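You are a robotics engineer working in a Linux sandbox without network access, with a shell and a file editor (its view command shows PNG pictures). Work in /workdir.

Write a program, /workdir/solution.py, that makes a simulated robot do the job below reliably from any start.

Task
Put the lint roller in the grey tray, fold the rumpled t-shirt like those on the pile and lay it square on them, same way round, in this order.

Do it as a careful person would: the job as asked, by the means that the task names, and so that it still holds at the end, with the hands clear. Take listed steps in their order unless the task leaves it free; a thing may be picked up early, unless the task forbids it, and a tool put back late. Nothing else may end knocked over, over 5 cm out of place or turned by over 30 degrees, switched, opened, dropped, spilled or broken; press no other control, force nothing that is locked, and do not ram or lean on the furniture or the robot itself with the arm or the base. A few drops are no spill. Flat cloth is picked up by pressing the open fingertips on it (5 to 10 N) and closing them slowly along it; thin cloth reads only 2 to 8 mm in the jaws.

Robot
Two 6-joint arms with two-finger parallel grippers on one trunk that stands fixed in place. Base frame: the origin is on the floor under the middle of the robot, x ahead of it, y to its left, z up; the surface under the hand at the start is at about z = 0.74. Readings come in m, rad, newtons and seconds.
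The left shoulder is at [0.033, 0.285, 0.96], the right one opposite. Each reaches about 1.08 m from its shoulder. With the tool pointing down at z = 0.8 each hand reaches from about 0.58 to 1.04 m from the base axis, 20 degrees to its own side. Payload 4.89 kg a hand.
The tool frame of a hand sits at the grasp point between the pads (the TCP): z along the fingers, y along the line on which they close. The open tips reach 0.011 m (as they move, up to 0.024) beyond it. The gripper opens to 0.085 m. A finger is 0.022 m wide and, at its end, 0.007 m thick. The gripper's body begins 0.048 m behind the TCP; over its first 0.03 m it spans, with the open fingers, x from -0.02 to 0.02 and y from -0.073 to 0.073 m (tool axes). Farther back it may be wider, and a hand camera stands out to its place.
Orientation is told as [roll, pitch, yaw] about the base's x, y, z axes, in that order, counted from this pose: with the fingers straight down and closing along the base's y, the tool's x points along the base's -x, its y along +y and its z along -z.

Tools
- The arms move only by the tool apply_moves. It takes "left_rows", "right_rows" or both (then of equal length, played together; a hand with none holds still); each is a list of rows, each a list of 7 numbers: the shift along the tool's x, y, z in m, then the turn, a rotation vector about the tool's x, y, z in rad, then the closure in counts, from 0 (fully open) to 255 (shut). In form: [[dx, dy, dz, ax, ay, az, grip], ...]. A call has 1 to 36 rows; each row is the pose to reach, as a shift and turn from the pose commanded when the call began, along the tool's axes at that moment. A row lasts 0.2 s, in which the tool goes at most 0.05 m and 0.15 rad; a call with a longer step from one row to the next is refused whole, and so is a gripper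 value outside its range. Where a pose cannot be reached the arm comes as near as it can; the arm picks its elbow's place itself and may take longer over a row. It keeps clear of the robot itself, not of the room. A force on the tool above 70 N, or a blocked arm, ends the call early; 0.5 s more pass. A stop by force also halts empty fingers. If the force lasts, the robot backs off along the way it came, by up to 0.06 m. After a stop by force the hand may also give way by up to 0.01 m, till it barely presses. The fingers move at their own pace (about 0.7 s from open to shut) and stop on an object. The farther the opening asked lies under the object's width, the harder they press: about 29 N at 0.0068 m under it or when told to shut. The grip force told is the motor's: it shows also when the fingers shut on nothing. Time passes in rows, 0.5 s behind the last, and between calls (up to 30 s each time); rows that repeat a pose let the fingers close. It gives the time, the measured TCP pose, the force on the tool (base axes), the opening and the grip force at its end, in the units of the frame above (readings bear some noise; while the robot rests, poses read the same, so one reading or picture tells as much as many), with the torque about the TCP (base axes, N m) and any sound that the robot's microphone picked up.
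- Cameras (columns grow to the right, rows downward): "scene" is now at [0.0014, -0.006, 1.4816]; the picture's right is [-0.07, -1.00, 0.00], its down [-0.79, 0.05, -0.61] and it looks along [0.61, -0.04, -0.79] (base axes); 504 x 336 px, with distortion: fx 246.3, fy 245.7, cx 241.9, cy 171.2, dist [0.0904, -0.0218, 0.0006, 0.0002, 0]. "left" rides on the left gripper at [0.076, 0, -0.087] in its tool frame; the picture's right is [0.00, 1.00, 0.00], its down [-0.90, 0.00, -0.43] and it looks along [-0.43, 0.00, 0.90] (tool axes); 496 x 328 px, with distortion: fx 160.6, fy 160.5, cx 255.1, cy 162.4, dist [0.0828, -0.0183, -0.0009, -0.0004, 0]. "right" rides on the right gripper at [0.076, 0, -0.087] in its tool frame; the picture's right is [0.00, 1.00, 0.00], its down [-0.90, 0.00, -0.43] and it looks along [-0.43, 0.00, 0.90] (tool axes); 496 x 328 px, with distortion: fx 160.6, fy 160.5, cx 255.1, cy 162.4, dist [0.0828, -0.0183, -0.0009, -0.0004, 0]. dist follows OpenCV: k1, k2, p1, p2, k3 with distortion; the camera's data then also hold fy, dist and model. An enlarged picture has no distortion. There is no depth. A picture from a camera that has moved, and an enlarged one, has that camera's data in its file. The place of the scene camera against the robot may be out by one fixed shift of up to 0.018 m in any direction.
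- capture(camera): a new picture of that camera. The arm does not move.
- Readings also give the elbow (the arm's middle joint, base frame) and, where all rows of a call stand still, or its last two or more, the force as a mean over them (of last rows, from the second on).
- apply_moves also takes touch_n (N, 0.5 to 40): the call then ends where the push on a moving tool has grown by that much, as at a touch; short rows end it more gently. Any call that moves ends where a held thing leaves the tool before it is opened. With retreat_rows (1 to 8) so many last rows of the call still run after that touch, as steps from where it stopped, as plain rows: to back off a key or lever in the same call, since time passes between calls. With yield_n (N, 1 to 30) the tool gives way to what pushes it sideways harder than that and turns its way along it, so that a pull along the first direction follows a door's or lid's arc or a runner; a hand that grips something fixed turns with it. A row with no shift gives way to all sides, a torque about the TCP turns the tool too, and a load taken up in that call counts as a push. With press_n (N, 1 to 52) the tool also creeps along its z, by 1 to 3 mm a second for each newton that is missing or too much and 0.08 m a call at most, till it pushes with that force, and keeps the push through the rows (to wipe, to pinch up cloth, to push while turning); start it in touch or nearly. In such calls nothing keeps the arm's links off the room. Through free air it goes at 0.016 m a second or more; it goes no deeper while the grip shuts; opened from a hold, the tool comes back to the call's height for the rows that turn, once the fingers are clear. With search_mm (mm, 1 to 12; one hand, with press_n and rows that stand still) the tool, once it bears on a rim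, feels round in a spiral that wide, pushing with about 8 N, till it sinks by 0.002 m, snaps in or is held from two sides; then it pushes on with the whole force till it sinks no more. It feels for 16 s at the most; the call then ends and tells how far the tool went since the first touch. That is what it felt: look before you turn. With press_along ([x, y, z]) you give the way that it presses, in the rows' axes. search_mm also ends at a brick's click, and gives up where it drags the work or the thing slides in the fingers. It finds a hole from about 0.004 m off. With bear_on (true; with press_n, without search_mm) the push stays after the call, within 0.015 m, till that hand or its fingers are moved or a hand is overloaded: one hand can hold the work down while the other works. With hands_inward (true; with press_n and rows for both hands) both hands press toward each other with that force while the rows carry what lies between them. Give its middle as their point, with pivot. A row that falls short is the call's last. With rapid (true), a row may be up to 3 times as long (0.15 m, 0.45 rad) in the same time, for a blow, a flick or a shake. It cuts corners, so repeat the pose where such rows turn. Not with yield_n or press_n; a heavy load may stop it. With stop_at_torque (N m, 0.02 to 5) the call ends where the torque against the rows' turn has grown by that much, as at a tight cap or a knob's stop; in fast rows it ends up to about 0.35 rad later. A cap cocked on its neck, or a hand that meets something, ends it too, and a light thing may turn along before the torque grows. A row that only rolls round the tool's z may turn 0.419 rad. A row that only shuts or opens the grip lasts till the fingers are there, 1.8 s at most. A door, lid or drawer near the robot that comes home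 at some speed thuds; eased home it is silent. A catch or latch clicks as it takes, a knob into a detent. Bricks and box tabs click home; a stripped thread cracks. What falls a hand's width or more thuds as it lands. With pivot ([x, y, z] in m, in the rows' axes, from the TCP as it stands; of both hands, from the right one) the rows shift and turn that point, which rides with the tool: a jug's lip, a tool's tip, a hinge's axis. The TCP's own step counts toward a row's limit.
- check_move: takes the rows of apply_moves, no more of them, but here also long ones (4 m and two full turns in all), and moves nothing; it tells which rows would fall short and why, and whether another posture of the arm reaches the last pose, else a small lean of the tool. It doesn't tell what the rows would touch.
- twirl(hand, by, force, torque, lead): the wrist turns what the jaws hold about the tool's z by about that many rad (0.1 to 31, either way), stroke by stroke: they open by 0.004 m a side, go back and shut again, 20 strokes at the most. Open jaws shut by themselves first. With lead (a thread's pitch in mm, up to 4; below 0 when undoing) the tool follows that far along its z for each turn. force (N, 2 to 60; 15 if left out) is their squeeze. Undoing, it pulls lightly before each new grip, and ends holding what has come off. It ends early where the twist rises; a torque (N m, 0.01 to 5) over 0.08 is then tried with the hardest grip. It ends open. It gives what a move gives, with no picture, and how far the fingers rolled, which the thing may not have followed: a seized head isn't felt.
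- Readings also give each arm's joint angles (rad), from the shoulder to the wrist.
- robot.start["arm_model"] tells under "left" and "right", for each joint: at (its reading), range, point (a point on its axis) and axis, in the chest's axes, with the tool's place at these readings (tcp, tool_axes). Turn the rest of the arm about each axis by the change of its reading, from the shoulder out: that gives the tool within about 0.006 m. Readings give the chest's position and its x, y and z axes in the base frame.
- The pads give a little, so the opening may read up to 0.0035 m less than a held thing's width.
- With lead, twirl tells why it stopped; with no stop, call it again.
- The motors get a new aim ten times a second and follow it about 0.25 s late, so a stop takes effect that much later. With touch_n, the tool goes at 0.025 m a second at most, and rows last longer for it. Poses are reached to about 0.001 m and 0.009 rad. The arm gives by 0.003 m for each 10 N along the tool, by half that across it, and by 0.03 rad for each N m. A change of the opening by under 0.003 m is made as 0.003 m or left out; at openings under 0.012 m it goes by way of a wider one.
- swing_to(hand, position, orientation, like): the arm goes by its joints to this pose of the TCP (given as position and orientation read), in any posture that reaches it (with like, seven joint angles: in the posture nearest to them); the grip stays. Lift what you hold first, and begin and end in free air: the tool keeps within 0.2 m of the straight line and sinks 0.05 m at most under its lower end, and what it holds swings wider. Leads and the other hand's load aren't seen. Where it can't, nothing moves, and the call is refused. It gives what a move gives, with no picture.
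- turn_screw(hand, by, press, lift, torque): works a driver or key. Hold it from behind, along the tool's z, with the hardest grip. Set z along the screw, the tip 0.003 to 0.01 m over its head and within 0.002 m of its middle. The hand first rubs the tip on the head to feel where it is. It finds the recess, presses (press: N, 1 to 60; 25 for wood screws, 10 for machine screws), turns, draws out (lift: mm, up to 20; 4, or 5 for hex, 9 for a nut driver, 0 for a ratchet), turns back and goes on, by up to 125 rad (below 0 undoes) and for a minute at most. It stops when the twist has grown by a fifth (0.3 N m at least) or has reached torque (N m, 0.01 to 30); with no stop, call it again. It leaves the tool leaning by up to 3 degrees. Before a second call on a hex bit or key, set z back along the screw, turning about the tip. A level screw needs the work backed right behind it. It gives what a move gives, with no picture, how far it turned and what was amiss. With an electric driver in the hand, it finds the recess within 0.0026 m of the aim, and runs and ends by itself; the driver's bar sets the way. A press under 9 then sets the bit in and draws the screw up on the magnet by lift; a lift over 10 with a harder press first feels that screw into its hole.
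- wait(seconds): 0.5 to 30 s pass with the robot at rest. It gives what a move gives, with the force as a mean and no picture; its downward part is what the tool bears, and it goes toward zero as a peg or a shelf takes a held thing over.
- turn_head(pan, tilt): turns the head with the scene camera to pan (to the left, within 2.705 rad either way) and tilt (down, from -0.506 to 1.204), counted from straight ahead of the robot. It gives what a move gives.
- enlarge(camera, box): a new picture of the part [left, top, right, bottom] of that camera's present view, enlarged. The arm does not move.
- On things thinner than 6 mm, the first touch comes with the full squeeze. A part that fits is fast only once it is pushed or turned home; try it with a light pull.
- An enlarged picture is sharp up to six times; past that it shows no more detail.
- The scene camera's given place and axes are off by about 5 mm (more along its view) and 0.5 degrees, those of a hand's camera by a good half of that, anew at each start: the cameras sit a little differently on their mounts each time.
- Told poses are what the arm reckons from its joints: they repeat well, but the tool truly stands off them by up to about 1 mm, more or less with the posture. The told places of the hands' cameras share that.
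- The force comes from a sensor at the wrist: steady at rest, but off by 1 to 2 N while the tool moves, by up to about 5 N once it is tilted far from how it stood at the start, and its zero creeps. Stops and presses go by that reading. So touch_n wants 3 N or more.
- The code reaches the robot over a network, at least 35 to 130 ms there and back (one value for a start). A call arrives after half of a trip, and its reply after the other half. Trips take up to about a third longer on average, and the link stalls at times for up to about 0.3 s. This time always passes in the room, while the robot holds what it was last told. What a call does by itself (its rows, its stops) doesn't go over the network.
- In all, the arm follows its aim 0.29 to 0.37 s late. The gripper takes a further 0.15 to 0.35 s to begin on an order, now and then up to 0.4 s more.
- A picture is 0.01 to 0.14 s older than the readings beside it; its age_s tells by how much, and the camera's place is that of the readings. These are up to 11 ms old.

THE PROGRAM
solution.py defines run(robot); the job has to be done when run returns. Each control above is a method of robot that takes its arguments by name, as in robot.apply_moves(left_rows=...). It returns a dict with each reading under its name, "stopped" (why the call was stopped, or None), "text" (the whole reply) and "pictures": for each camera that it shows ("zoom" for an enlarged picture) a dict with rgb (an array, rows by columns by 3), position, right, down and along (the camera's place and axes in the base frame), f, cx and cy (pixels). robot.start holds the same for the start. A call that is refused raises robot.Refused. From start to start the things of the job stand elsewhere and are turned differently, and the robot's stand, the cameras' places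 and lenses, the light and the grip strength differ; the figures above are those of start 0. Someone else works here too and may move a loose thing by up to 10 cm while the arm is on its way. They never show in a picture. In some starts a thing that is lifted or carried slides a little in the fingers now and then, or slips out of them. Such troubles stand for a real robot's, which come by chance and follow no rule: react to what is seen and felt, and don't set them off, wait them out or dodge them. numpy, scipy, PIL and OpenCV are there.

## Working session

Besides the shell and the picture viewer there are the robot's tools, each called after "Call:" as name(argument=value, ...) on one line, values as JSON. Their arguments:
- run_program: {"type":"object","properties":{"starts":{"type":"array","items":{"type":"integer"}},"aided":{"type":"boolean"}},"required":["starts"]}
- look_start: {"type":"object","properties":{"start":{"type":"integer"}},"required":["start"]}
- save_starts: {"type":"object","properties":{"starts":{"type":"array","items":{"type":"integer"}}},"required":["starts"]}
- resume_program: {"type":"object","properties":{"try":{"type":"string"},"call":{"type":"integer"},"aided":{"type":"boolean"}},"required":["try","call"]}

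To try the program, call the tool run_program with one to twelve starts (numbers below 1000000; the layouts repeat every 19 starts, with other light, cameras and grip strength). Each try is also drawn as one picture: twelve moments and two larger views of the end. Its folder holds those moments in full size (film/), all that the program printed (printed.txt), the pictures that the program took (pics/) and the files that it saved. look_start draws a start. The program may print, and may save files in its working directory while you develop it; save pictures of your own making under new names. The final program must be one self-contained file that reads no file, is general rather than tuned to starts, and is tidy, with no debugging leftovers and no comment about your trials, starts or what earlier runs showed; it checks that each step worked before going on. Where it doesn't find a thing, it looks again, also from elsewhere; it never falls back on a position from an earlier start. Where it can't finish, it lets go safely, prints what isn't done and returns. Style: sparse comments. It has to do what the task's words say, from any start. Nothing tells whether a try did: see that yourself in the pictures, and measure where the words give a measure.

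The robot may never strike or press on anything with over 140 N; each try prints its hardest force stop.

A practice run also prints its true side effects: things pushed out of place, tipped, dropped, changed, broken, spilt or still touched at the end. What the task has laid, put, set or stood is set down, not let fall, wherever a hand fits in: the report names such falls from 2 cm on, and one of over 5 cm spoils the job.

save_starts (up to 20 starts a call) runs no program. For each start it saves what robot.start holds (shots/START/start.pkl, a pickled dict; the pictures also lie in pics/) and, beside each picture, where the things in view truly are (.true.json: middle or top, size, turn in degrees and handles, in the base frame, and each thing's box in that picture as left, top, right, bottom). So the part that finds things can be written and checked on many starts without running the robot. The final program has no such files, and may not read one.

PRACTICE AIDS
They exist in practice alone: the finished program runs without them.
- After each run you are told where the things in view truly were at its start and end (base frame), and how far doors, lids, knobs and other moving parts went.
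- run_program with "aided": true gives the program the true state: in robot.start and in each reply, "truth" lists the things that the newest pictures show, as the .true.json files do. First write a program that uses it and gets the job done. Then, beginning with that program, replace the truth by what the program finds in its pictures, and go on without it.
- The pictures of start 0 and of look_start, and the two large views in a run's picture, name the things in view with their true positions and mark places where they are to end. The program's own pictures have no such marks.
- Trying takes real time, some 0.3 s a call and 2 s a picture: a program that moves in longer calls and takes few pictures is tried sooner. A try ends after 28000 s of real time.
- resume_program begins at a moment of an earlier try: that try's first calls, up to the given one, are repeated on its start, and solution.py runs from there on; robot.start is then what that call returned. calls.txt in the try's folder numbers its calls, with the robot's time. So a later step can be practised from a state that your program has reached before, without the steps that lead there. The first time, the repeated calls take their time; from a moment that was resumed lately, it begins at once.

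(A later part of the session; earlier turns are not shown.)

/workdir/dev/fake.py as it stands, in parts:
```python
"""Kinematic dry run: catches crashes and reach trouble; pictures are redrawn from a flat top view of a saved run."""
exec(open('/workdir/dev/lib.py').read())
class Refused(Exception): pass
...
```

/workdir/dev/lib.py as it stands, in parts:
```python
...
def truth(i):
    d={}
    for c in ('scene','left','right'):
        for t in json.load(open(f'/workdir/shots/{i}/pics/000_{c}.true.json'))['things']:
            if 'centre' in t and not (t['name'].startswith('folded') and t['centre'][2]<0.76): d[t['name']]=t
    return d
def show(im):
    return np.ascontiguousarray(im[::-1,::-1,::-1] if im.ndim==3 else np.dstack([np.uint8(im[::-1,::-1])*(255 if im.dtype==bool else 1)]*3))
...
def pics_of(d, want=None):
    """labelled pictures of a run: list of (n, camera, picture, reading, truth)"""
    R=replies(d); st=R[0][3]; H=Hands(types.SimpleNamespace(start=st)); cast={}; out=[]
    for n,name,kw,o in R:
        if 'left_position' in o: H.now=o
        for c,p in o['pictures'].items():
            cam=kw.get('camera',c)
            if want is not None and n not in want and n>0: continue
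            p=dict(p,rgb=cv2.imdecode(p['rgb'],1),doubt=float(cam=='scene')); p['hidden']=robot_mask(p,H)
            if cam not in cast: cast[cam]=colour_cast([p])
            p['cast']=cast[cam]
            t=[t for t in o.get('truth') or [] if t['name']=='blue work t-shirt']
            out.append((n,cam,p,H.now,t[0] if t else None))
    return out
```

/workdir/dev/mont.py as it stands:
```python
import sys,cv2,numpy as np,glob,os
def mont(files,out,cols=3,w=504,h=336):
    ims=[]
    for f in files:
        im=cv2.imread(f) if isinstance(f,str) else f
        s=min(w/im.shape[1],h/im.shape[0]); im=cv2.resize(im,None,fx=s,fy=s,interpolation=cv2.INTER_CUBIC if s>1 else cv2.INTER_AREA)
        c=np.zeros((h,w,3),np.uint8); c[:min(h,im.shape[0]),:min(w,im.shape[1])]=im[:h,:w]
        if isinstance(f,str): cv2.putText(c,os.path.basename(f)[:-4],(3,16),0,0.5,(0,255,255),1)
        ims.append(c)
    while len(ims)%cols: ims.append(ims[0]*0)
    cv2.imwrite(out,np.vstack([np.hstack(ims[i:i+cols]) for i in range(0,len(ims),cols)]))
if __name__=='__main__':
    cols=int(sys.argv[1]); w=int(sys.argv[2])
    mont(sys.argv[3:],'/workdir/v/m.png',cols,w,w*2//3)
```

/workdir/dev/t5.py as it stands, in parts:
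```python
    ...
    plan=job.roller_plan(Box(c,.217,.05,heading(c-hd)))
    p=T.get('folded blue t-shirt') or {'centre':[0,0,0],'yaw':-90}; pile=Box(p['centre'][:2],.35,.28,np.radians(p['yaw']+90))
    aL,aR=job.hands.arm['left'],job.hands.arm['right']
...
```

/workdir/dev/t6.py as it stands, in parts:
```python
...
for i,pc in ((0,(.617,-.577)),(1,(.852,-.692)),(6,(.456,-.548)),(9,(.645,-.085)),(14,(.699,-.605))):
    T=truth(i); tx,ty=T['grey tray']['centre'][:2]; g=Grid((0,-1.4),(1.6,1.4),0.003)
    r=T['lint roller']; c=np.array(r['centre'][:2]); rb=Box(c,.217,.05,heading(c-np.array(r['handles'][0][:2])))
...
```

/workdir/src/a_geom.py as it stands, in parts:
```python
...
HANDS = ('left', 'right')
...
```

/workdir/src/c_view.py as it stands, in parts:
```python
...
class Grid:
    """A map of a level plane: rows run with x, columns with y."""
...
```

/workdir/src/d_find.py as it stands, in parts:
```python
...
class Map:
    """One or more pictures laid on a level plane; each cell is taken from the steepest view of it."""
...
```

```bash
cd /workdir && for s in 6 8 9 15; do echo "== $s"; grep -E '^#|!!' runs/011_start$s/log.txt | cut -c1-230; done
```

```text
== 6
# felt left 0.740 0.800
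# felt right 0.779 0.300
# pile [0.442 -0.550] 0.337 0.273 6.280 0.779 True
# roller [0.500 -0.269] 17.56 [[0.510 -0.266] 17.18 0.233 0.052]
# roller gap 0.051
# tray [0.439 0.296] 0.294 0.126 0.000
# tray gap 0.004
# gap -0.396 0.406 table [0.262 0.976 -0.754 0.542]
# tip [0.277 -0.022] [[0.275 -0.008 0.742] [0.410 0.022 0.741] [0.369 -0.099 0.743] [0.322 0.051 0.741]]
# pinch {left:[[0.293 -0.015] 12 10.4 0.500 0.800]}
# pinch {left:[[0.293 -0.015] 8.600 8.400 0.200 0.500]}
# pinch {left:[[0.293 -0.015] 5.200 4.800 9.900 0.500]}
# hold {left:[4.800 9.000]}
# hold {left:[4.400 8.400]}
# hang [0.550 -0.095 1.580] [[[0.557 -0.116 1.558] [0.566 -0.169 1.188] [0.556 -0.071 0.889] [0.579 -0.155 1.484]] [0.568 -0.101 1.167]]
# tip [0.682 -0.055] [[[0.539 0.345 1.133] [0.539 0.253 0.760] [0.706 -0.037 0.742] [0.550 0.252 0.741]] [0.658 0.155 0.743]]
# pinch {right:[[0.679 -0.037] 8.500 7.200 0.400 0.300]}
# pinch {right:[[0.679 -0.037] 5.100 14 0.400 0.200]}
# pinch {right:[[0.679 -0.037] 1.700 3.600 9.600 0.600]}
# hold {right:[3.600 7.900]}
# hold {right:[3.200 7.300]}
# hang [0.547 0.104 1.582] [[[0.562 0.196 0.784] [0.528 0.189 1.019] [0.559 0.116 1.559] [0.523 0.100 0.882]] [0.647 0.087 1.207]]
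# tip [0.586 0.176] [[[0.583 0.178 0.742] [0.481 -0.069 0.763] [0.541 -0.341 1.133] [0.531 -0.024 0.742]] [0.577 -0.329 0.756]]
# pinch {left:[[0.585 0.158] 8.500 7.200 0.200 1.300]}
# pinch {left:[[0.585 0.158] 5.100 14 0.000 1.400]}
# pinch {left:[[0.585 0.158] 1.700 4.000 8.800 0.700]}
# hold {left:[4.000 8.700]}
# taut 0.625 0.950 9.100 6.600
# taut 0.650 0.750 8.700 6.400
# taut 0.675 0.850 8.300 6.400
# taut 0.700 0.600 8.600 6.800
# taut 0.725 0.550 9.200 5.900
# taut 0.750 0.300 8.900 6.200
# taut 0.775 1.250 8.500 6.900
# taut 0.800 1.900 9.000 6.400
# hang2 0.800 [[[0.320 0.425 1.234] [0.306 0.076 0.931] [0.323 -0.401 1.230] [0.332 0.147 0.786]] [0.318 -0.201 0.898]]
# hold {left:[4.000 8.900], right:[3.200 6.100]}
# held {left:[0.782 0.392], right:[0.782 -0.383]}
# truth [[0.792 0.416 0.746] [0.478 0.072 0.752] [0.784 -0.391 0.741] [0.342 0.147 0.749]] [0.454 -0.201 0.742] 0.650 0.762
# pair [0.799 0.404] [0.355 0.053]
# pinch {left:[[0.793 0.383] 8.500 7.200 1.100 1.700], right:[[0.375 0.056] 8.500 6.800 1.800 0.200]}
# pinch {left:[[0.793 0.383] 5.100 14.8 0.000 1.100], right:[[0.375 0.056] 5.100 14.4 0.200 0.200]}
# pinch {left:[[0.793 0.383] 1.700 4.800 9.700 0.200], right:[[0.375 0.056] 1.700 4.800 9.300 0.400]}
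# hold {left:[4.800 9.900], right:[4.800 9.000]}
# taut 0.485 0.300 9.400 9.000
# taut 0.510 0.300 9.600 8.400
# taut 0.535 0.550 9.300 9.400
# taut 0.560 2.300 10.2 9.500
# hang2 0.560 [[[0.318 0.317 1.376] [0.316 0.201 0.999] [0.329 -0.170 0.766] [0.303 -0.263 1.298]] [0.321 -0.329 1.113]]
# hold {left:[4.800 9.700], right:[4.800 8.700]}
# held {left:[0.826 0.272], right:[0.826 -0.263]}
# truth [[0.844 0.298 0.745] [0.533 0.194 0.760] [0.321 -0.171 0.741] [0.774 -0.254 0.754]] [0.595 -0.338 0.742] 0.740 0.772
# end real 1460 cpu 2.226
== 8
# felt left 0.740 -0.400
# felt right 0.777 2.600
# pile [0.508 -0.589] 0.344 0.279 -4.094 0.777 True
# roller [0.517 -0.275] 6.096 [[0.525 -0.276] 5.650 0.239 0.054]
# roller gap 0.051
# tray [0.488 0.243] 0.303 0.129 0.000
# tray gap 0.004
# gap -0.438 0.353 table [0.304 1.042 -0.808 0.494]
# tip [0.355 -0.082] [[0.356 -0.074 0.742] [0.491 -0.048 0.741] [0.446 -0.168 0.743] [0.404 -0.017 0.741]]
# pinch {left:[[0.372 -0.077] 12 11.6 0.500 -1.200]}
# pinch {left:[[0.372 -0.077] 8.600 8.200 1.200 -0.900]}
# pinch {left:[[0.372 -0.077] 5.200 14.3 0.200 0.100]}
# pinch {left:[[0.372 -0.077] 1.800 4.800 15.1 -0.700]}
# hold {left:[4.800 14.6]}
# hold {left:[4.800 14.5]}
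# hang [0.550 -0.142 1.580] [[[0.551 -0.161 1.562] [0.545 -0.115 1.180] [0.607 -0.226 0.849] [0.534 -0.119 1.067]] [0.636 -0.119 0.929]]
# tip [0.613 -0.136] [[[0.536 0.298 1.141] [0.539 0.213 0.774] [0.628 -0.129 0.749] [0.510 0.136 0.742]] [0.631 0.057 0.741]]
# pinch {right:[[0.614 -0.118] 8.500 6.800 0.400 -0.500]}
# pinch {right:[[0.614 -0.118] 5.100 5.100 1.600 -0.800]}
# pinch {right:[[0.614 -0.118] 1.700 4.100 11.4 -1.100]}
# hold {right:[4.100 11.5]}
# hold {right:[4.100 11.7]}
# hang [0.550 0.058 1.580] [[[0.581 0.159 0.808] [0.566 0.125 1.033] [0.550 0.072 1.562] [0.505 0.106 0.898]] [0.589 0.010 1.233]]
# tip [0.598 0.122] [[[0.589 0.123 0.742] [0.530 -0.115 0.768] [0.539 -0.381 1.143] [0.496 -0.043 0.741]] [0.539 -0.340 0.787]]
# pinch {left:[[0.594 0.105] 8.500 6.100 1.500 0.700]}
# pinch {left:[[0.594 0.105] 5.100 13.6 0.100 0.400]}
# pinch {left:[[0.594 0.105] 1.700 4.100 11.5 -0.200]}
# hold {left:[4.100 10.9]}
# taut 0.625 0.000 11 10.9
# taut 0.650 0.300 10.4 11.1
# taut 0.675 0.300 10.7 11.4
# taut 0.700 0.250 10.7 11
# taut 0.725 0.700 11.1 10.9
# taut 0.750 0.500 10.3 11.4
# taut 0.775 1.000 10.7 11.1
# taut 0.800 1.450 10.1 11
# taut 0.825 2.600 11.1 11.3
# hang2 0.825 [[[0.354 0.383 1.246] [0.331 0.034 0.956] [0.354 -0.465 1.242] [0.341 0.076 0.797]] [0.354 -0.258 0.925]]
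# hold {left:[4.100 10.4], right:[4.100 11.1]}
# held {left:[0.824 0.358], right:[0.824 -0.442]}
# truth [[0.843 0.367 0.754] [0.550 0.028 0.757] [0.830 -0.427 0.757] [0.411 0.077 0.752]] [0.529 -0.261 0.742] 0.640 0.767
# pair [0.850 0.374] [0.418 0.008]
# pinch {left:[[0.842 0.354] 8.500 6.100 1.300 -0.700], right:[[0.438 0.012] 8.500 7.500 1.800 -1.000]}
# pinch {left:[[0.842 0.354] 5.100 5.100 3.100 -0.200], right:[[0.438 0.012] 5.100 3.700 14.4 -0.500]}
# pinch {left:[[0.842 0.354] 1.700 4.400 12.4 -0.400], right:[[0.438 0.012] 5.100 3.700 14.1 0.000]}
# hold {left:[4.400 12], right:[3.700 14.1]}
# taut 0.485 0.500 12.1 14.3
# taut 0.510 0.550 12.1 14.6
# taut 0.535 0.850 11.6 15
# taut 0.560 1.400 12.2 13.4
# taut 0.585 3.250 12.4 13.9
# hang2 0.585 [[[0.353 0.265 1.381] [0.335 0.146 0.997] [0.398 -0.194 0.766] [0.337 -0.326 1.311]] [0.361 -0.350 1.092]]
# hold {left:[4.400 11.9], right:[3.700 13.6]}
# held {left:[0.892 0.238], right:[0.892 -0.322]}
# truth [[0.921 0.247 0.752] [0.571 0.273 0.754] [0.420 -0.197 0.741] [0.845 -0.308 0.753]] [0.642 -0.375 0.742] 0.810 0.773
# end real 1412 cpu 2.242
== 9
# felt left 0.741 0.700
# felt right 0.779 -0.500
# pile [0.636 -0.084] 0.338 0.274 1.631 0.779 True
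# roller [0.549 0.236] -5.155 None
# roller gap 0.051
# tray [0.590 0.742] 0.303 0.135 0.000
# tray gap 0.004
# gap 0.058 0.852 table [0.394 1.162 -0.298 0.992]
# tip [0.424 0.455] [[0.425 0.468 0.742] [0.563 0.458 0.741] [0.488 0.353 0.743] [0.488 0.510 0.741]]
# pinch {left:[[0.442 0.458] 12 11.2 0.100 -0.500]}
# pinch {left:[[0.442 0.458] 8.600 7.600 2.300 -0.500]}
# pinch {left:[[0.442 0.458] 5.200 6.400 3.800 -0.800]}
# pinch {left:[[0.442 0.458] 1.800 5.600 11.6 -0.700]}
# hold {left:[5.600 10.8]}
# hold {left:[5.600 11.2]}
# hang [0.554 0.355 1.581] [[[0.560 0.353 1.555] [0.557 0.344 1.169] [0.604 0.268 0.833] [0.588 0.342 1.055]] [0.641 0.423 0.917]]
# tip [0.595 0.350] [[[0.543 0.795 1.137] [0.555 0.700 0.766] [0.593 0.349 0.748] [0.577 0.610 0.758]] [0.606 0.590 0.745]]
# pinch {right:[[0.594 0.368] 8.500 8.000 1.000 0.000]}
# pinch {right:[[0.594 0.368] 5.100 4.800 9.900 -0.300]}
# hold {right:[4.300 10.4]}
# hold {right:[4.300 10.1]}
# hang [0.554 0.315 1.581] [[[0.677 0.385 0.820] [0.570 0.326 1.052] [0.548 0.329 1.573] [0.588 0.368 0.914]] [0.499 0.346 1.254]]
# tip [0.673 0.290] [[[0.670 0.294 0.743] [0.572 0.105 0.759] [0.541 -0.124 1.153] [0.608 0.201 0.750]] [0.489 -0.062 0.807]]
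# pinch {left:[[0.673 0.272] 8.500 7.100 0.800 0.100]}
# pinch {left:[[0.673 0.272] 5.100 3.600 21.1 0.000]}
# hold {left:[4.300 3.900]}
# taut 0.625 -0.400 4.200 8.500
# taut 0.650 -0.000 4.400 8.200
# taut 0.675 0.450 4.000 8.400
# taut 0.700 0.400 4.800 8.100
# taut 0.725 0.800 4.000 8.200
# taut 0.750 0.750 4.200 8.500
# taut 0.775 1.200 4.400 8.200
# taut 0.800 1.650 4.100 8.900
# hang2 0.800 [[[0.446 0.872 1.237] [0.425 0.533 0.945] [0.444 0.041 1.253] [0.435 0.576 0.785]] [0.443 0.227 0.923]]
# hold {left:[4.300 4.300], right:[3.600 7.700]}
# held {left:[0.880 0.842], right:[0.880 0.067]}
# truth [[0.890 0.861 0.746] [0.593 0.526 0.749] [0.916 0.063 0.761] [0.436 0.570 0.745]] [0.586 0.223 0.742] 0.660 0.766
# pair [0.895 0.869] [0.442 0.530]
   !! left hand out of reach, approached as far as the arm can: row 3 (row 3: the arm would meet the other arm; short by 0.017 m and 0.017 rad)
# CRASH Traceback (most recent call last):
# end real 1112 cpu 2.093
== 15
# felt left 0.740 0.400
# felt right 0.779 -0.200
# pile [0.768 -0.376] 0.334 0.271 -4.659 0.779 True
# roller [0.699 -0.118] 18.97 [[0.711 -0.116] 18.41 0.223 0.054]
# roller gap 0.051
# tray [0.688 0.446] 0.300 0.132 0.000
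# tray gap 0.004
# gap -0.227 0.556 table [0.496 1.270 -0.592 0.698]
# tip [0.550 0.080] [[0.553 0.092 0.742] [0.691 0.079 0.741] [0.612 -0.024 0.743] [0.616 0.133 0.741]]
# pinch {left:[[0.568 0.082] 12 10.4 0.800 0.100]}
# pinch {left:[[0.568 0.082] 8.600 8.800 0.800 0.200]}
# pinch {left:[[0.568 0.082] 5.200 4.400 10.9 0.200]}
# hold {left:[4.400 11.5]}
# hold {left:[4.400 10.7]}
# hang [0.656 0.064 1.580] [[[0.668 0.051 1.556] [0.668 0.070 1.181] [0.745 -0.036 0.852] [0.665 0.059 1.069]] [0.738 0.111 0.928]]
# tip [0.742 0.074] [[[0.643 0.505 1.132] [0.673 0.428 0.777] [0.742 0.073 0.755] [0.632 0.353 0.742]] [0.731 0.290 0.746]]
# pinch {right:[[0.738 0.092] 8.500 6.000 7.900 0.300]}
# hold {right:[6.000 7.600]}
# hold {right:[6.000 7.100]}
# hang [0.656 0.224 1.580] [[[0.668 0.336 0.844] [0.621 0.295 1.070] [0.653 0.235 1.571] [0.608 0.239 0.948]] [0.707 0.191 1.300]]
# tip [0.685 0.251] [[[0.678 0.247 0.742] [0.645 0.047 0.791] [0.644 -0.214 1.155] [0.601 0.071 0.741]] [0.634 -0.211 0.818]]
# pinch {left:[[0.685 0.233] 8.500 6.000 2.000 0.300]}
# pinch {left:[[0.685 0.233] 5.100 6.000 1.700 0.400]}
# pinch {left:[[0.685 0.233] 1.700 4.400 15.7 0.000]}
# hold {left:[4.400 16]}
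# taut 0.625 0.200 16.3 3.600
# taut 0.650 0.300 15.6 3.400
# taut 0.675 -0.050 15.8 3.300
# taut 0.700 0.050 15.9 3.000
# taut 0.725 0.150 16.5 3.500
# taut 0.750 0.300 15.9 3.200
# taut 0.775 0.850 15.7 3.500
# taut 0.800 1.850 15.9 3.100
# hang2 0.800 [[[0.546 0.579 1.238] [0.533 0.233 0.939] [0.546 -0.246 1.255] [0.552 0.290 0.802]] [0.548 -0.054 0.928]]
# hold {left:[4.000 16.1], right:[4.800 3.800]}
# held {left:[1.000 0.552], right:[1.000 -0.223]}
# truth [[1.029 0.569 0.744] [0.705 0.225 0.750] [1.046 -0.229 0.749] [0.575 0.290 0.746]] [0.711 -0.056 0.742] 0.640 0.762
# pair [1.033 0.554] [0.592 0.200]
# pinch {left:[[1.025 0.533] 8.500 5.600 2.400 0.700], right:[[0.612 0.204] 8.500 5.600 4.100 0.000]}
# pinch {left:[[1.025 0.533] 5.100 5.600 2.000 0.300], right:[[0.612 0.204] 5.100 5.600 3.600 -0.300]}
# pinch {left:[[1.025 0.533] 1.700 4.000 15.9 0.200], right:[[0.612 0.204] 1.700 4.400 17.6 -0.200]}
# hold {left:[4.000 16.2], right:[4.000 18]}
# taut 0.485 -0.000 15.4 17
# taut 0.510 -0.250 15.9 16.7
# taut 0.535 0.250 15.7 17
# taut 0.560 1.600 15.5 17.1
# taut 0.585 3.350 15.6 16.7
# hang2 0.585 [[[0.531 0.467 1.352] [0.514 0.423 1.010] [0.566 0.012 0.776] [0.531 -0.109 1.300]] [0.526 -0.155 1.111]]
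# hold {left:[4.000 15.4], right:[4.000 16.9]}
# held {left:[0.980 0.444], right:[0.980 -0.116]}
# truth [[1.002 0.459 0.760] [0.657 0.513 0.744] [0.442 0.013 0.701] [0.931 -0.100 0.749]] [0.752 -0.164 0.742] 0.840 0.776
# end real 1482 cpu 2.255
```

```bash
cd /workdir && for s in 0 1 5 12 17; do echo "== $s"; grep -E '^# (tip|pinch|hold|roller)' runs/011_start$s/log.txt | cut -c1-200; done; for s in 3 14; do echo == $s; grep -B6 CRASH runs/011_start$s/log.txt | cut -c1-200; done; ls runs/011_start6 | head -40; python3 dev/mont.py 3 560 runs/011_start6/d0*top.png runs/011_start8/d0*top.png
```

```text
== 0
# roller [0.688 -0.335] -161 [[0.691 -0.335] -160.8 0.226 0.052]
# roller gap 0.053
# tip [0.634 -0.118] [[0.360 -0.061 0.742] [0.496 -0.086 0.741] [0.410 -0.182 0.743] [0.426 -0.026 0.741]]
# pinch {left:[[0.616 -0.117] 12 13.6 8.300 10.8]}
# hold {left:[11.2 0.200]}
== 1
# roller [0.815 -0.417] 6.713 None
# roller gap 0.051
# tip [0.856 -0.181] [[0.601 -0.076 0.742] [0.731 -0.124 0.741] [0.630 -0.203 0.743] [0.673 -0.052 0.741]]
# pinch {left:[[0.839 -0.174] 12 13.2 9.700 5.600]}
# hold {left:[11.2 1.100]}
== 5
# roller [0.796 -0.323] -21.56 None
# roller gap 0.000
# tip [0.784 -0.187] [[0.560 -0.028 0.742] [0.673 -0.107 0.741] [0.555 -0.158 0.743] [0.635 -0.023 0.741]]
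# pinch {left:[[0.769 -0.177] 12 13.7 6.400 9.400]}
# hold {left:[10.1 0.600]}
== 12
# roller [0.746 -0.322] -7.417 [[0.750 -0.321] -7.948 0.234 0.052]
# roller gap 0.051
# tip [0.661 -0.091] [[0.399 -0.004 0.742] [0.532 -0.045 0.741] [0.434 -0.130 0.743] [0.470 0.023 0.741]]
# pinch {left:[[0.643 -0.088] 12 13.7 8.800 8.900]}
# hold {left:[12.2 1.000]}
== 17
# roller [0.592 -0.272] -169.8 [[0.598 -0.269] -169.2 0.232 0.055]
# roller gap 0.051
# tip [0.691 -0.037] [[0.410 -0.009 0.742] [0.548 -0.020 0.741] [0.473 -0.124 0.743] [0.472 0.033 0.741]]
# pinch {left:[[0.673 -0.038] 12 11.2 6.700 8.100]}
# hold {left:[12 2.100]}
== 3
13 apply6 r28 t13.6 L[0.723 -0.208 0.925] F[0.5 1.5 -0.1] o85.3 R[0.449 -0.538 1.140] F[0.3 -0.3 0.1] o85.3 
# roller [0.689 -0.213] 8.819 None
15 apply5 r32 t15.5 L[0.723 -0.208 0.766] F[-0.3 0.8 0.6] o85.3 
16 apply1 r35 t17.9 L[0.723 -0.208 0.766] F[-0.5 1.2 1.1] o50.8 
# roller gap 0.051
17 apply5 r39 t19.5 L[0.723 -0.208 0.937] F[0.0 0.9 -0.5] o9.7 stopped in row 5 (left hand): the held thing left the tool; the commanded pose is now the measured o
# CRASH Traceback (most recent call last):
== 14
13 apply4 r24 t12.6 L[0.450 0.450 1.141] F[0.0 -0.1 0.4] o85.2 R[0.884 -0.279 0.927] F[-0.6 -0.2 0.2] o85.2 
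# roller [0.850 -0.270] -14.73 None
15 apply5 r28 t14.3 R[0.884 -0.279 0.766] F[-0.1 -0.5 -0.3] o85.2 
16 apply1 r32 t16.4 R[0.884 -0.279 0.766] F[0.0 -1.0 0.2] o51.2 
# roller gap 0.051
17 apply5 r35 t17.9 R[0.884 -0.279 0.966] F[-0.2 0.3 -0.9] o39.9 stopped in row 5 (right hand): the held thing left the tool; the commanded pose is now the measured 
# CRASH Traceback (most recent call last):
calls.txt
d003_survey.png
d010_pile.png
d030_top.png
d041_top.png
d052_top.png
d074_top.png
d092_top.png
film
film.png
log.txt
pics
printed.txt
replies.pkl
solution.py
```

View /workdir/v/m.png

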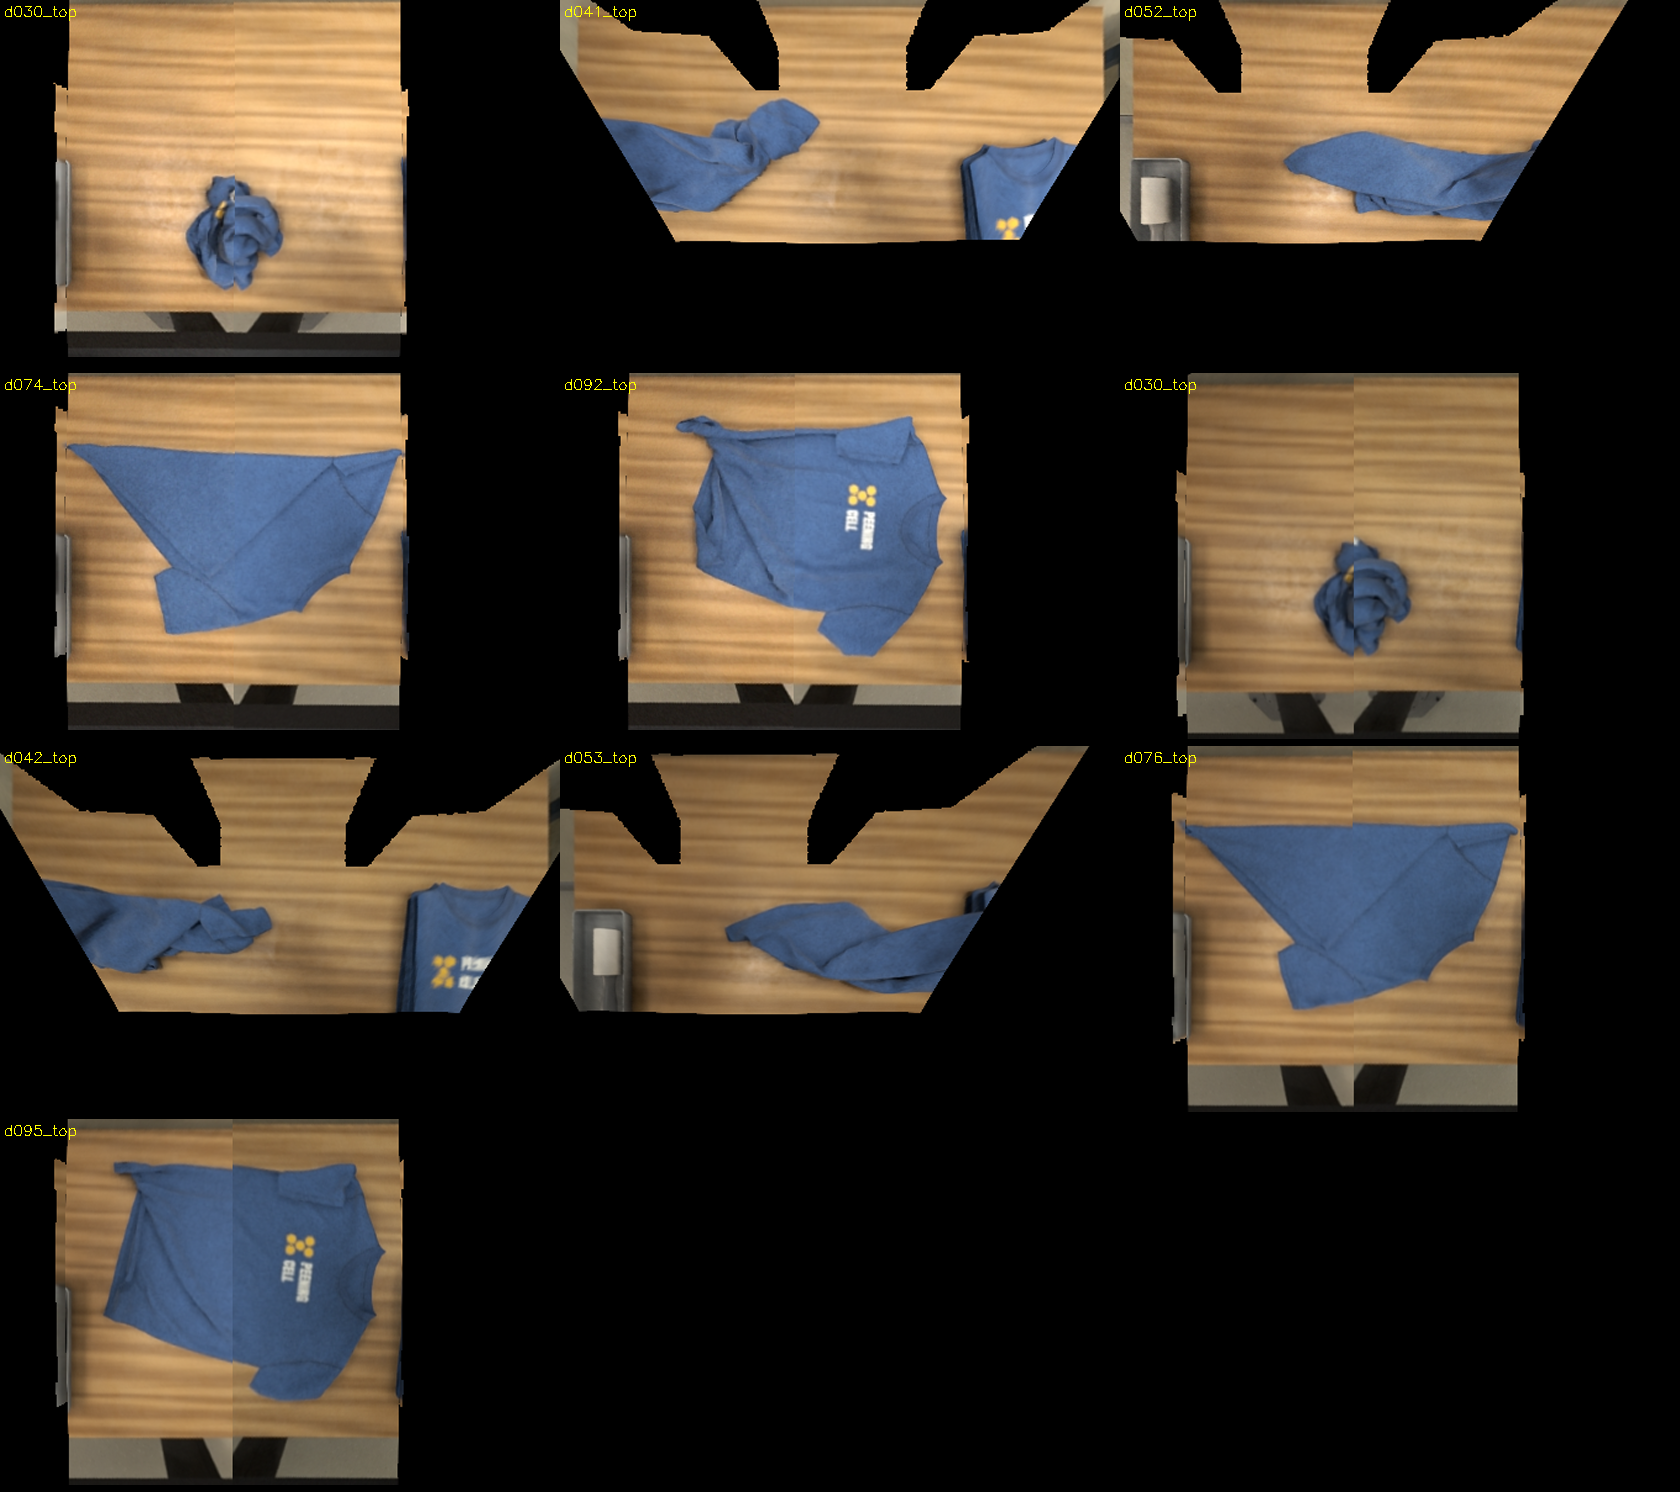

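```bash
cd /workdir && ls runs/011_start15/pics | tr '\n' ' '; ls runs/011_start15/film; grep -l "held thing left" runs/*/log.txt; for f in $(grep -l "held thing left" runs/*/log.txt); do echo $f; grep "held thing left" $f | cut -c1-120; done
```

```text
000_left.json 000_left.png 000_right.json 000_right.png 000_scene.json 000_scene.png 002_left.json 002_left.png 003_right.json 003_right.png 010_right.json 010_right.png 011_zoom.json 011_zoom.png 013_left.json 013_left.png 014_right.json 014_right.png 016_left.json 016_left.png 028_left.json 028_left.png 029_right.json 029_right.png 036_left.json 036_left.png 037_right.json 037_right.png 049_scene.json 049_scene.png 051_right.json 051_right.png 061_scene.json 061_scene.png 063_left.json 063_left.png 084_scene.json 084_scene.png 089_left.json 089_left.png 090_right.json 090_right.png 106_scene.json 106_scene.png 111_left.json 111_left.png 112_right.json 112_right.png 113_scene.json 113_scene.png 00_0s.png
01_11s.png
02_29s.png
03_43s.png
04_62s.png
05_67s.png
06_83s.png
07_104s.png
08_121s.png
09_147s.png
10_170s.png
11_172s.png
runs/006_start1/log.txt
runs/006_start12/log.txt
runs/006_start14/log.txt
runs/006_start18/log.txt
runs/006_start3/log.txt
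runs/006_start7/log.txt
runs/006_start9/log.txt
runs/011_start14/log.txt
runs/011_start17/log.txt
runs/011_start3/log.txt
runs/006_start1/log.txt
42 apply16 r234 t67.2 L[0.598 -0.131 1.403] F[0.8 0.9 -0.8] o0.0 stopped in row 10 (left hand): the held thing left the 
<run_path>.Trouble: stopped in row 10 (left hand): the held thing left the tool; the commanded pose is now the measured 
runs/006_start12/log.txt
17 apply5 r28 t18.0 R[0.714 -0.315 0.966] F[0.4 -0.1 -0.9] o0.0 stopped in row 5 (right hand): the held thing left the t
<run_path>.Trouble: stopped in row 5 (right hand): the held thing left the tool; the commanded pose is now the measured 
runs/006_start14/log.txt
17 apply5 r27 t17.7 R[0.822 -0.263 0.965] F[-0.7 -0.1 0.3] o0.0 stopped in row 5 (right hand): the held thing left the t
<run_path>.Trouble: stopped in row 5 (right hand): the held thing left the tool; the commanded pose is now the measured 
runs/006_start18/log.txt
33 apply16 r212 t55.8 L[0.494 0.050 0.939] F[0.0 0.7 -0.2] o0.0 stopped in row 4 (left hand): the held thing left the to
<run_path>.Trouble: stopped in row 4 (left hand): the held thing left the tool; the commanded pose is now the measured o
runs/006_start3/log.txt
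33 apply16 r215 t56.2 L[0.505 0.079 1.403] F[-0.2 1.8 0.2] o0.0 stopped in row 10 (left hand): the held thing left the t
<run_path>.Trouble: stopped in row 10 (left hand): the held thing left the tool; the commanded pose is now the measured 
runs/006_start7/log.txt
17 apply5 r28 t19.7 L[0.572 -0.207 0.965] F[0.0 0.3 -0.6] o0.0 stopped in row 5 (left hand): the held thing left the too
<run_path>.Trouble: stopped in row 5 (left hand): the held thing left the tool; the commanded pose is now the measured o
runs/006_start9/log.txt
36 apply16 r188 t56.1 L[0.427 0.467 0.903] F[-0.3 0.2 -0.4] o0.0 stopped in row 4 (left hand): the held thing left the t
<run_path>.Trouble: stopped in row 4 (left hand): the held thing left the tool; the commanded pose is now the measured o
runs/011_start14/log.txt
17 apply5 r35 t17.9 R[0.884 -0.279 0.966] F[-0.2 0.3 -0.9] o39.9 stopped in row 5 (right hand): the held thing left the 
<run_path>.Trouble: stopped in row 5 (right hand): the held thing left the tool; the commanded pose is now the measured 
runs/011_start17/log.txt
36 apply19 r303 t54.3 L[0.673 -0.037 1.030] F[0.2 0.4 -0.2] o11.5 R[0.451 -0.658 1.140] F[-0.6 -0.1 0.3] o85.2 stopped i
<run_path>.Trouble: stopped in row 5 (left hand): the held thing left the tool; the commanded pose is now the measured o
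runs/011_start3/log.txt
17 apply5 r39 t19.5 L[0.723 -0.208 0.937] F[0.0 0.9 -0.5] o9.7 stopped in row 5 (left hand): the held thing left the too
<run_path>.Trouble: stopped in row 5 (left hand): the held thing left the tool; the commanded pose is now the measured o
```

```bash
cd /workdir && P=runs/011_start15/pics; python3 dev/mont.py 3 620 $P/049_scene.png $P/084_scene.png $P/106_scene.png runs/011_start15/film/09_147s.png $P/111_left.png $P/112_right.png runs/011_start14/film/09*.png runs/011_start14/film/10*.png runs/011_start14/film/11*.png
```

```text
(no output)
```

View /workdir/v/m.png

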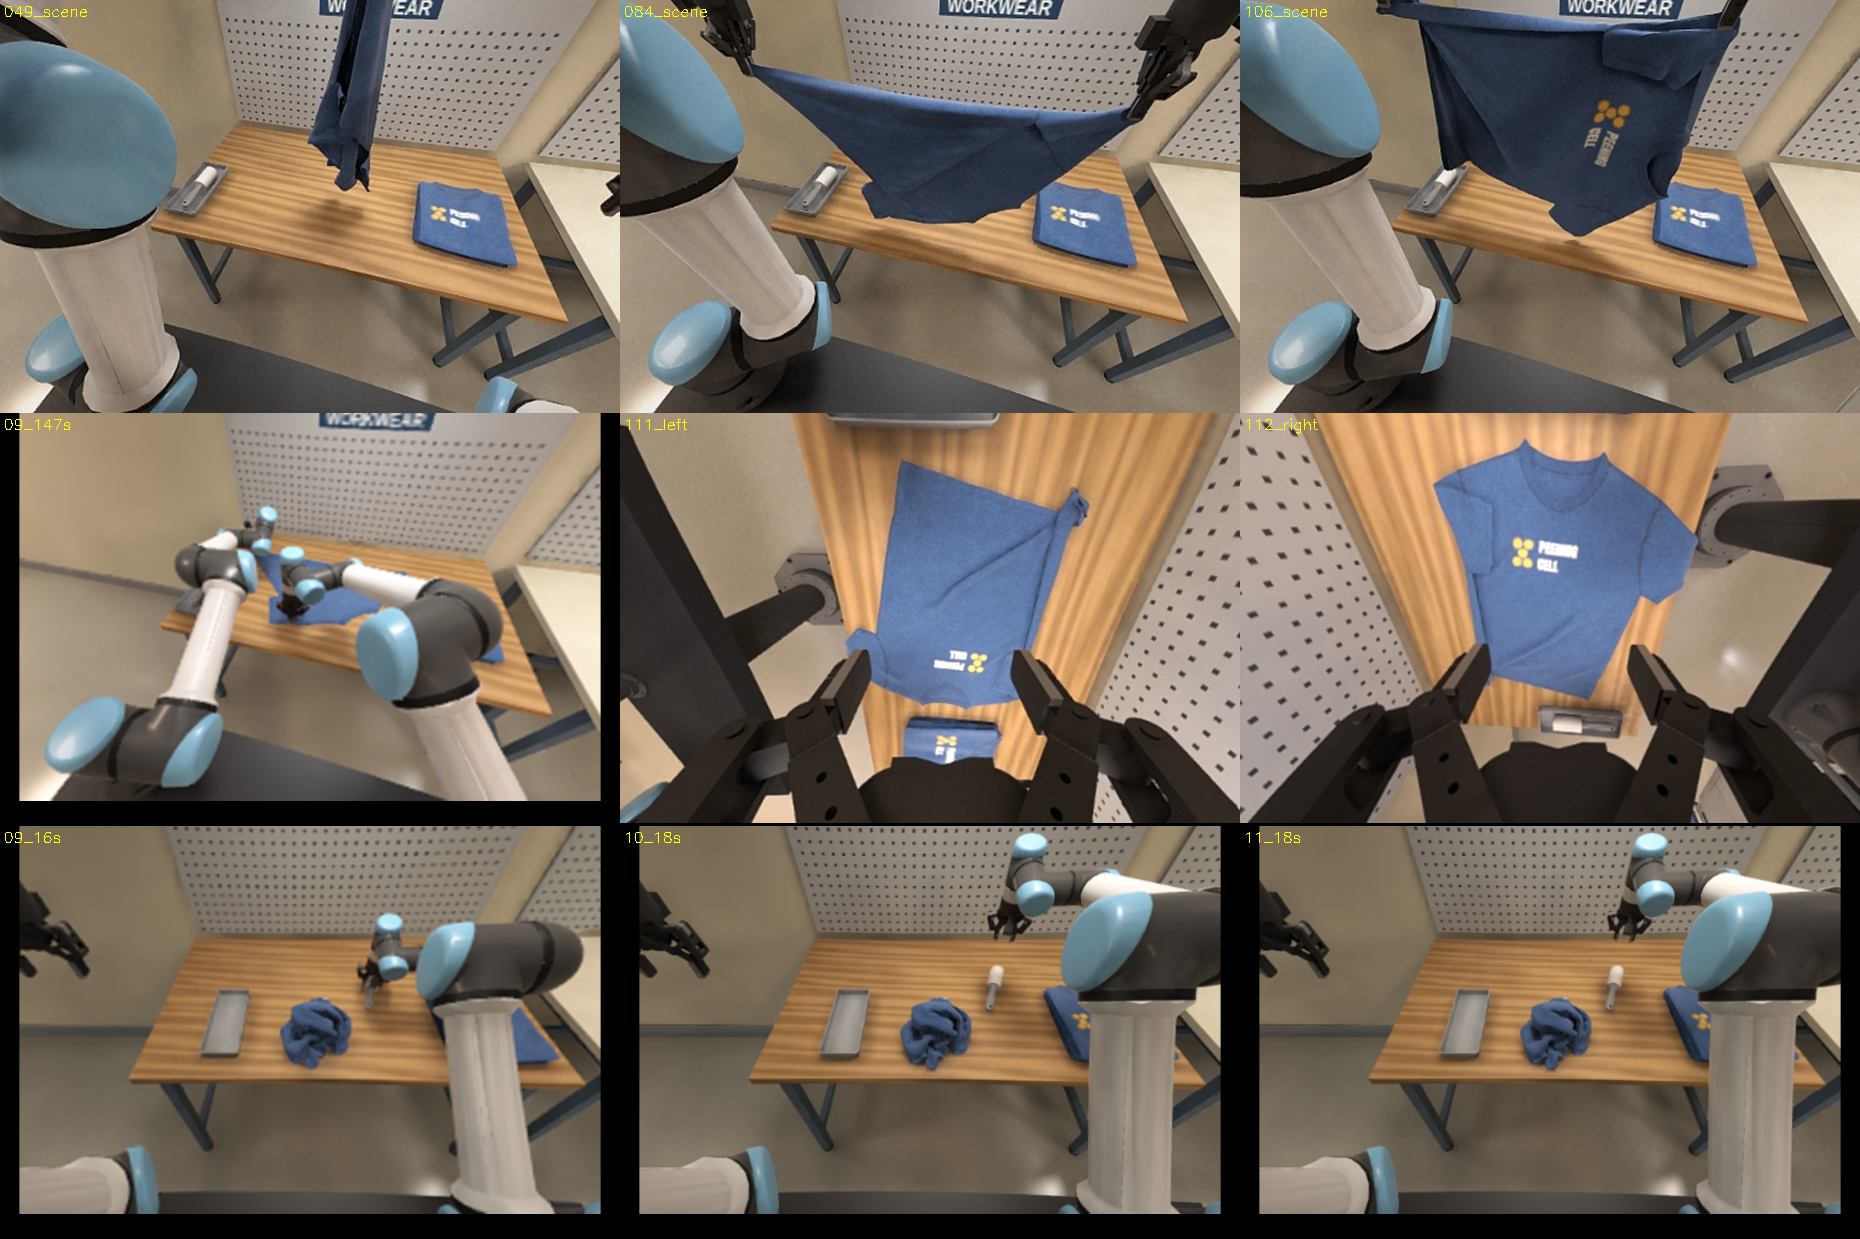

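```bash
cd /workdir && cat > dev/t9.py <<'E'
exec(open('/workdir/dev/lib.py').read())
ims=[]
for s,ns in ((6,(73,74,91,92)),(8,(75,76,94,95)),(15,(72,73,90,91)),(9,(75,76))):
    d=f'runs/011_start{s}'
    P=[p for p in pics_of(d) if p[0]>60 and p[1] in HANDS]
    print(s,[(p[0],p[1]) for p in P])
    for k in range(0,len(P),2):
        pics=[p[2] for p in P[k:k+2]]
        c=(pics[0]['position']+pics[1]['position'])[:2]/2
        g=Grid(c-(0.4,0.47),c+(0.4,0.47),0.0015)
        im=show(Map(g,pics,0.744).rgb)
        for x in np.arange(0,1.4,0.1):
            r=int(g.shape[0]-1-(x-g.low[0])/g.cell); cv2.line(im,(0,r),(im.shape[1],r),(255,255,255),1); cv2.putText(im,'%.1f'%x,(0,r),0,.4,(0,255,255))
        for y in np.arange(-1,1.2,0.1):
            r=int(g.shape[1]-1-(y-g.low[1])/g.cell); cv2.line(im,(r,0),(r,im.shape[0]),(255,255,255),1); cv2.putText(im,'%.1f'%y,(r,12),0,.4,(0,255,255))
        ims.append(im)
mont(ims[:6],'v/m.png',3,628,535)
for i in range(19):
    T=truth(i); print(i,T['grey tray']['centre'][:2],T.get('folded blue t-shirt',{}).get('centre'),T.get('folded blue t-shirt',{}).get('yaw'))
E
python3 dev/t9.py
```

```text
6 [(73, 'left'), (74, 'right'), (91, 'left'), (92, 'right')]
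8 [(75, 'left'), (76, 'right'), (94, 'left'), (95, 'right')]
15 [(71, 'left'), (72, 'right'), (90, 'left'), (91, 'right')]
9 [(75, 'left'), (76, 'right')]
0 [0.535, 0.2] [0.617, -0.577, 0.769] -92.0
1 [0.785, 0.15] None None
2 [0.635, 0.7] [0.672, -0.168, 0.769] -88.0
3 [0.585, 0.35] [0.652, -0.481, 0.769] -95.0
4 [0.535, 0.3] [0.551, -0.543, 0.769] -84.0
5 [0.635, 0.2] None None
6 [0.435, 0.3] None None
7 [0.585, 0.35] [0.679, -0.485, 0.769] -80.0
8 [0.485, 0.25] None None
9 [0.585, 0.75] [0.645, -0.085, 0.769] -88.0
10 [0.535, 0.3] None None
11 [0.635, 0.2] None None
12 [0.585, 0.25] [0.656, -0.59, 0.769] -88.0
13 [0.635, 0.2] None None
14 [0.685, 0.25] [0.699, -0.605, 0.769] -88.0
15 [0.685, 0.45] None None
16 [0.535, 0.3] None None
17 [0.585, 0.25] [0.606, -0.546, 0.769] -91.0
18 [0.635, 0.3] None None
```

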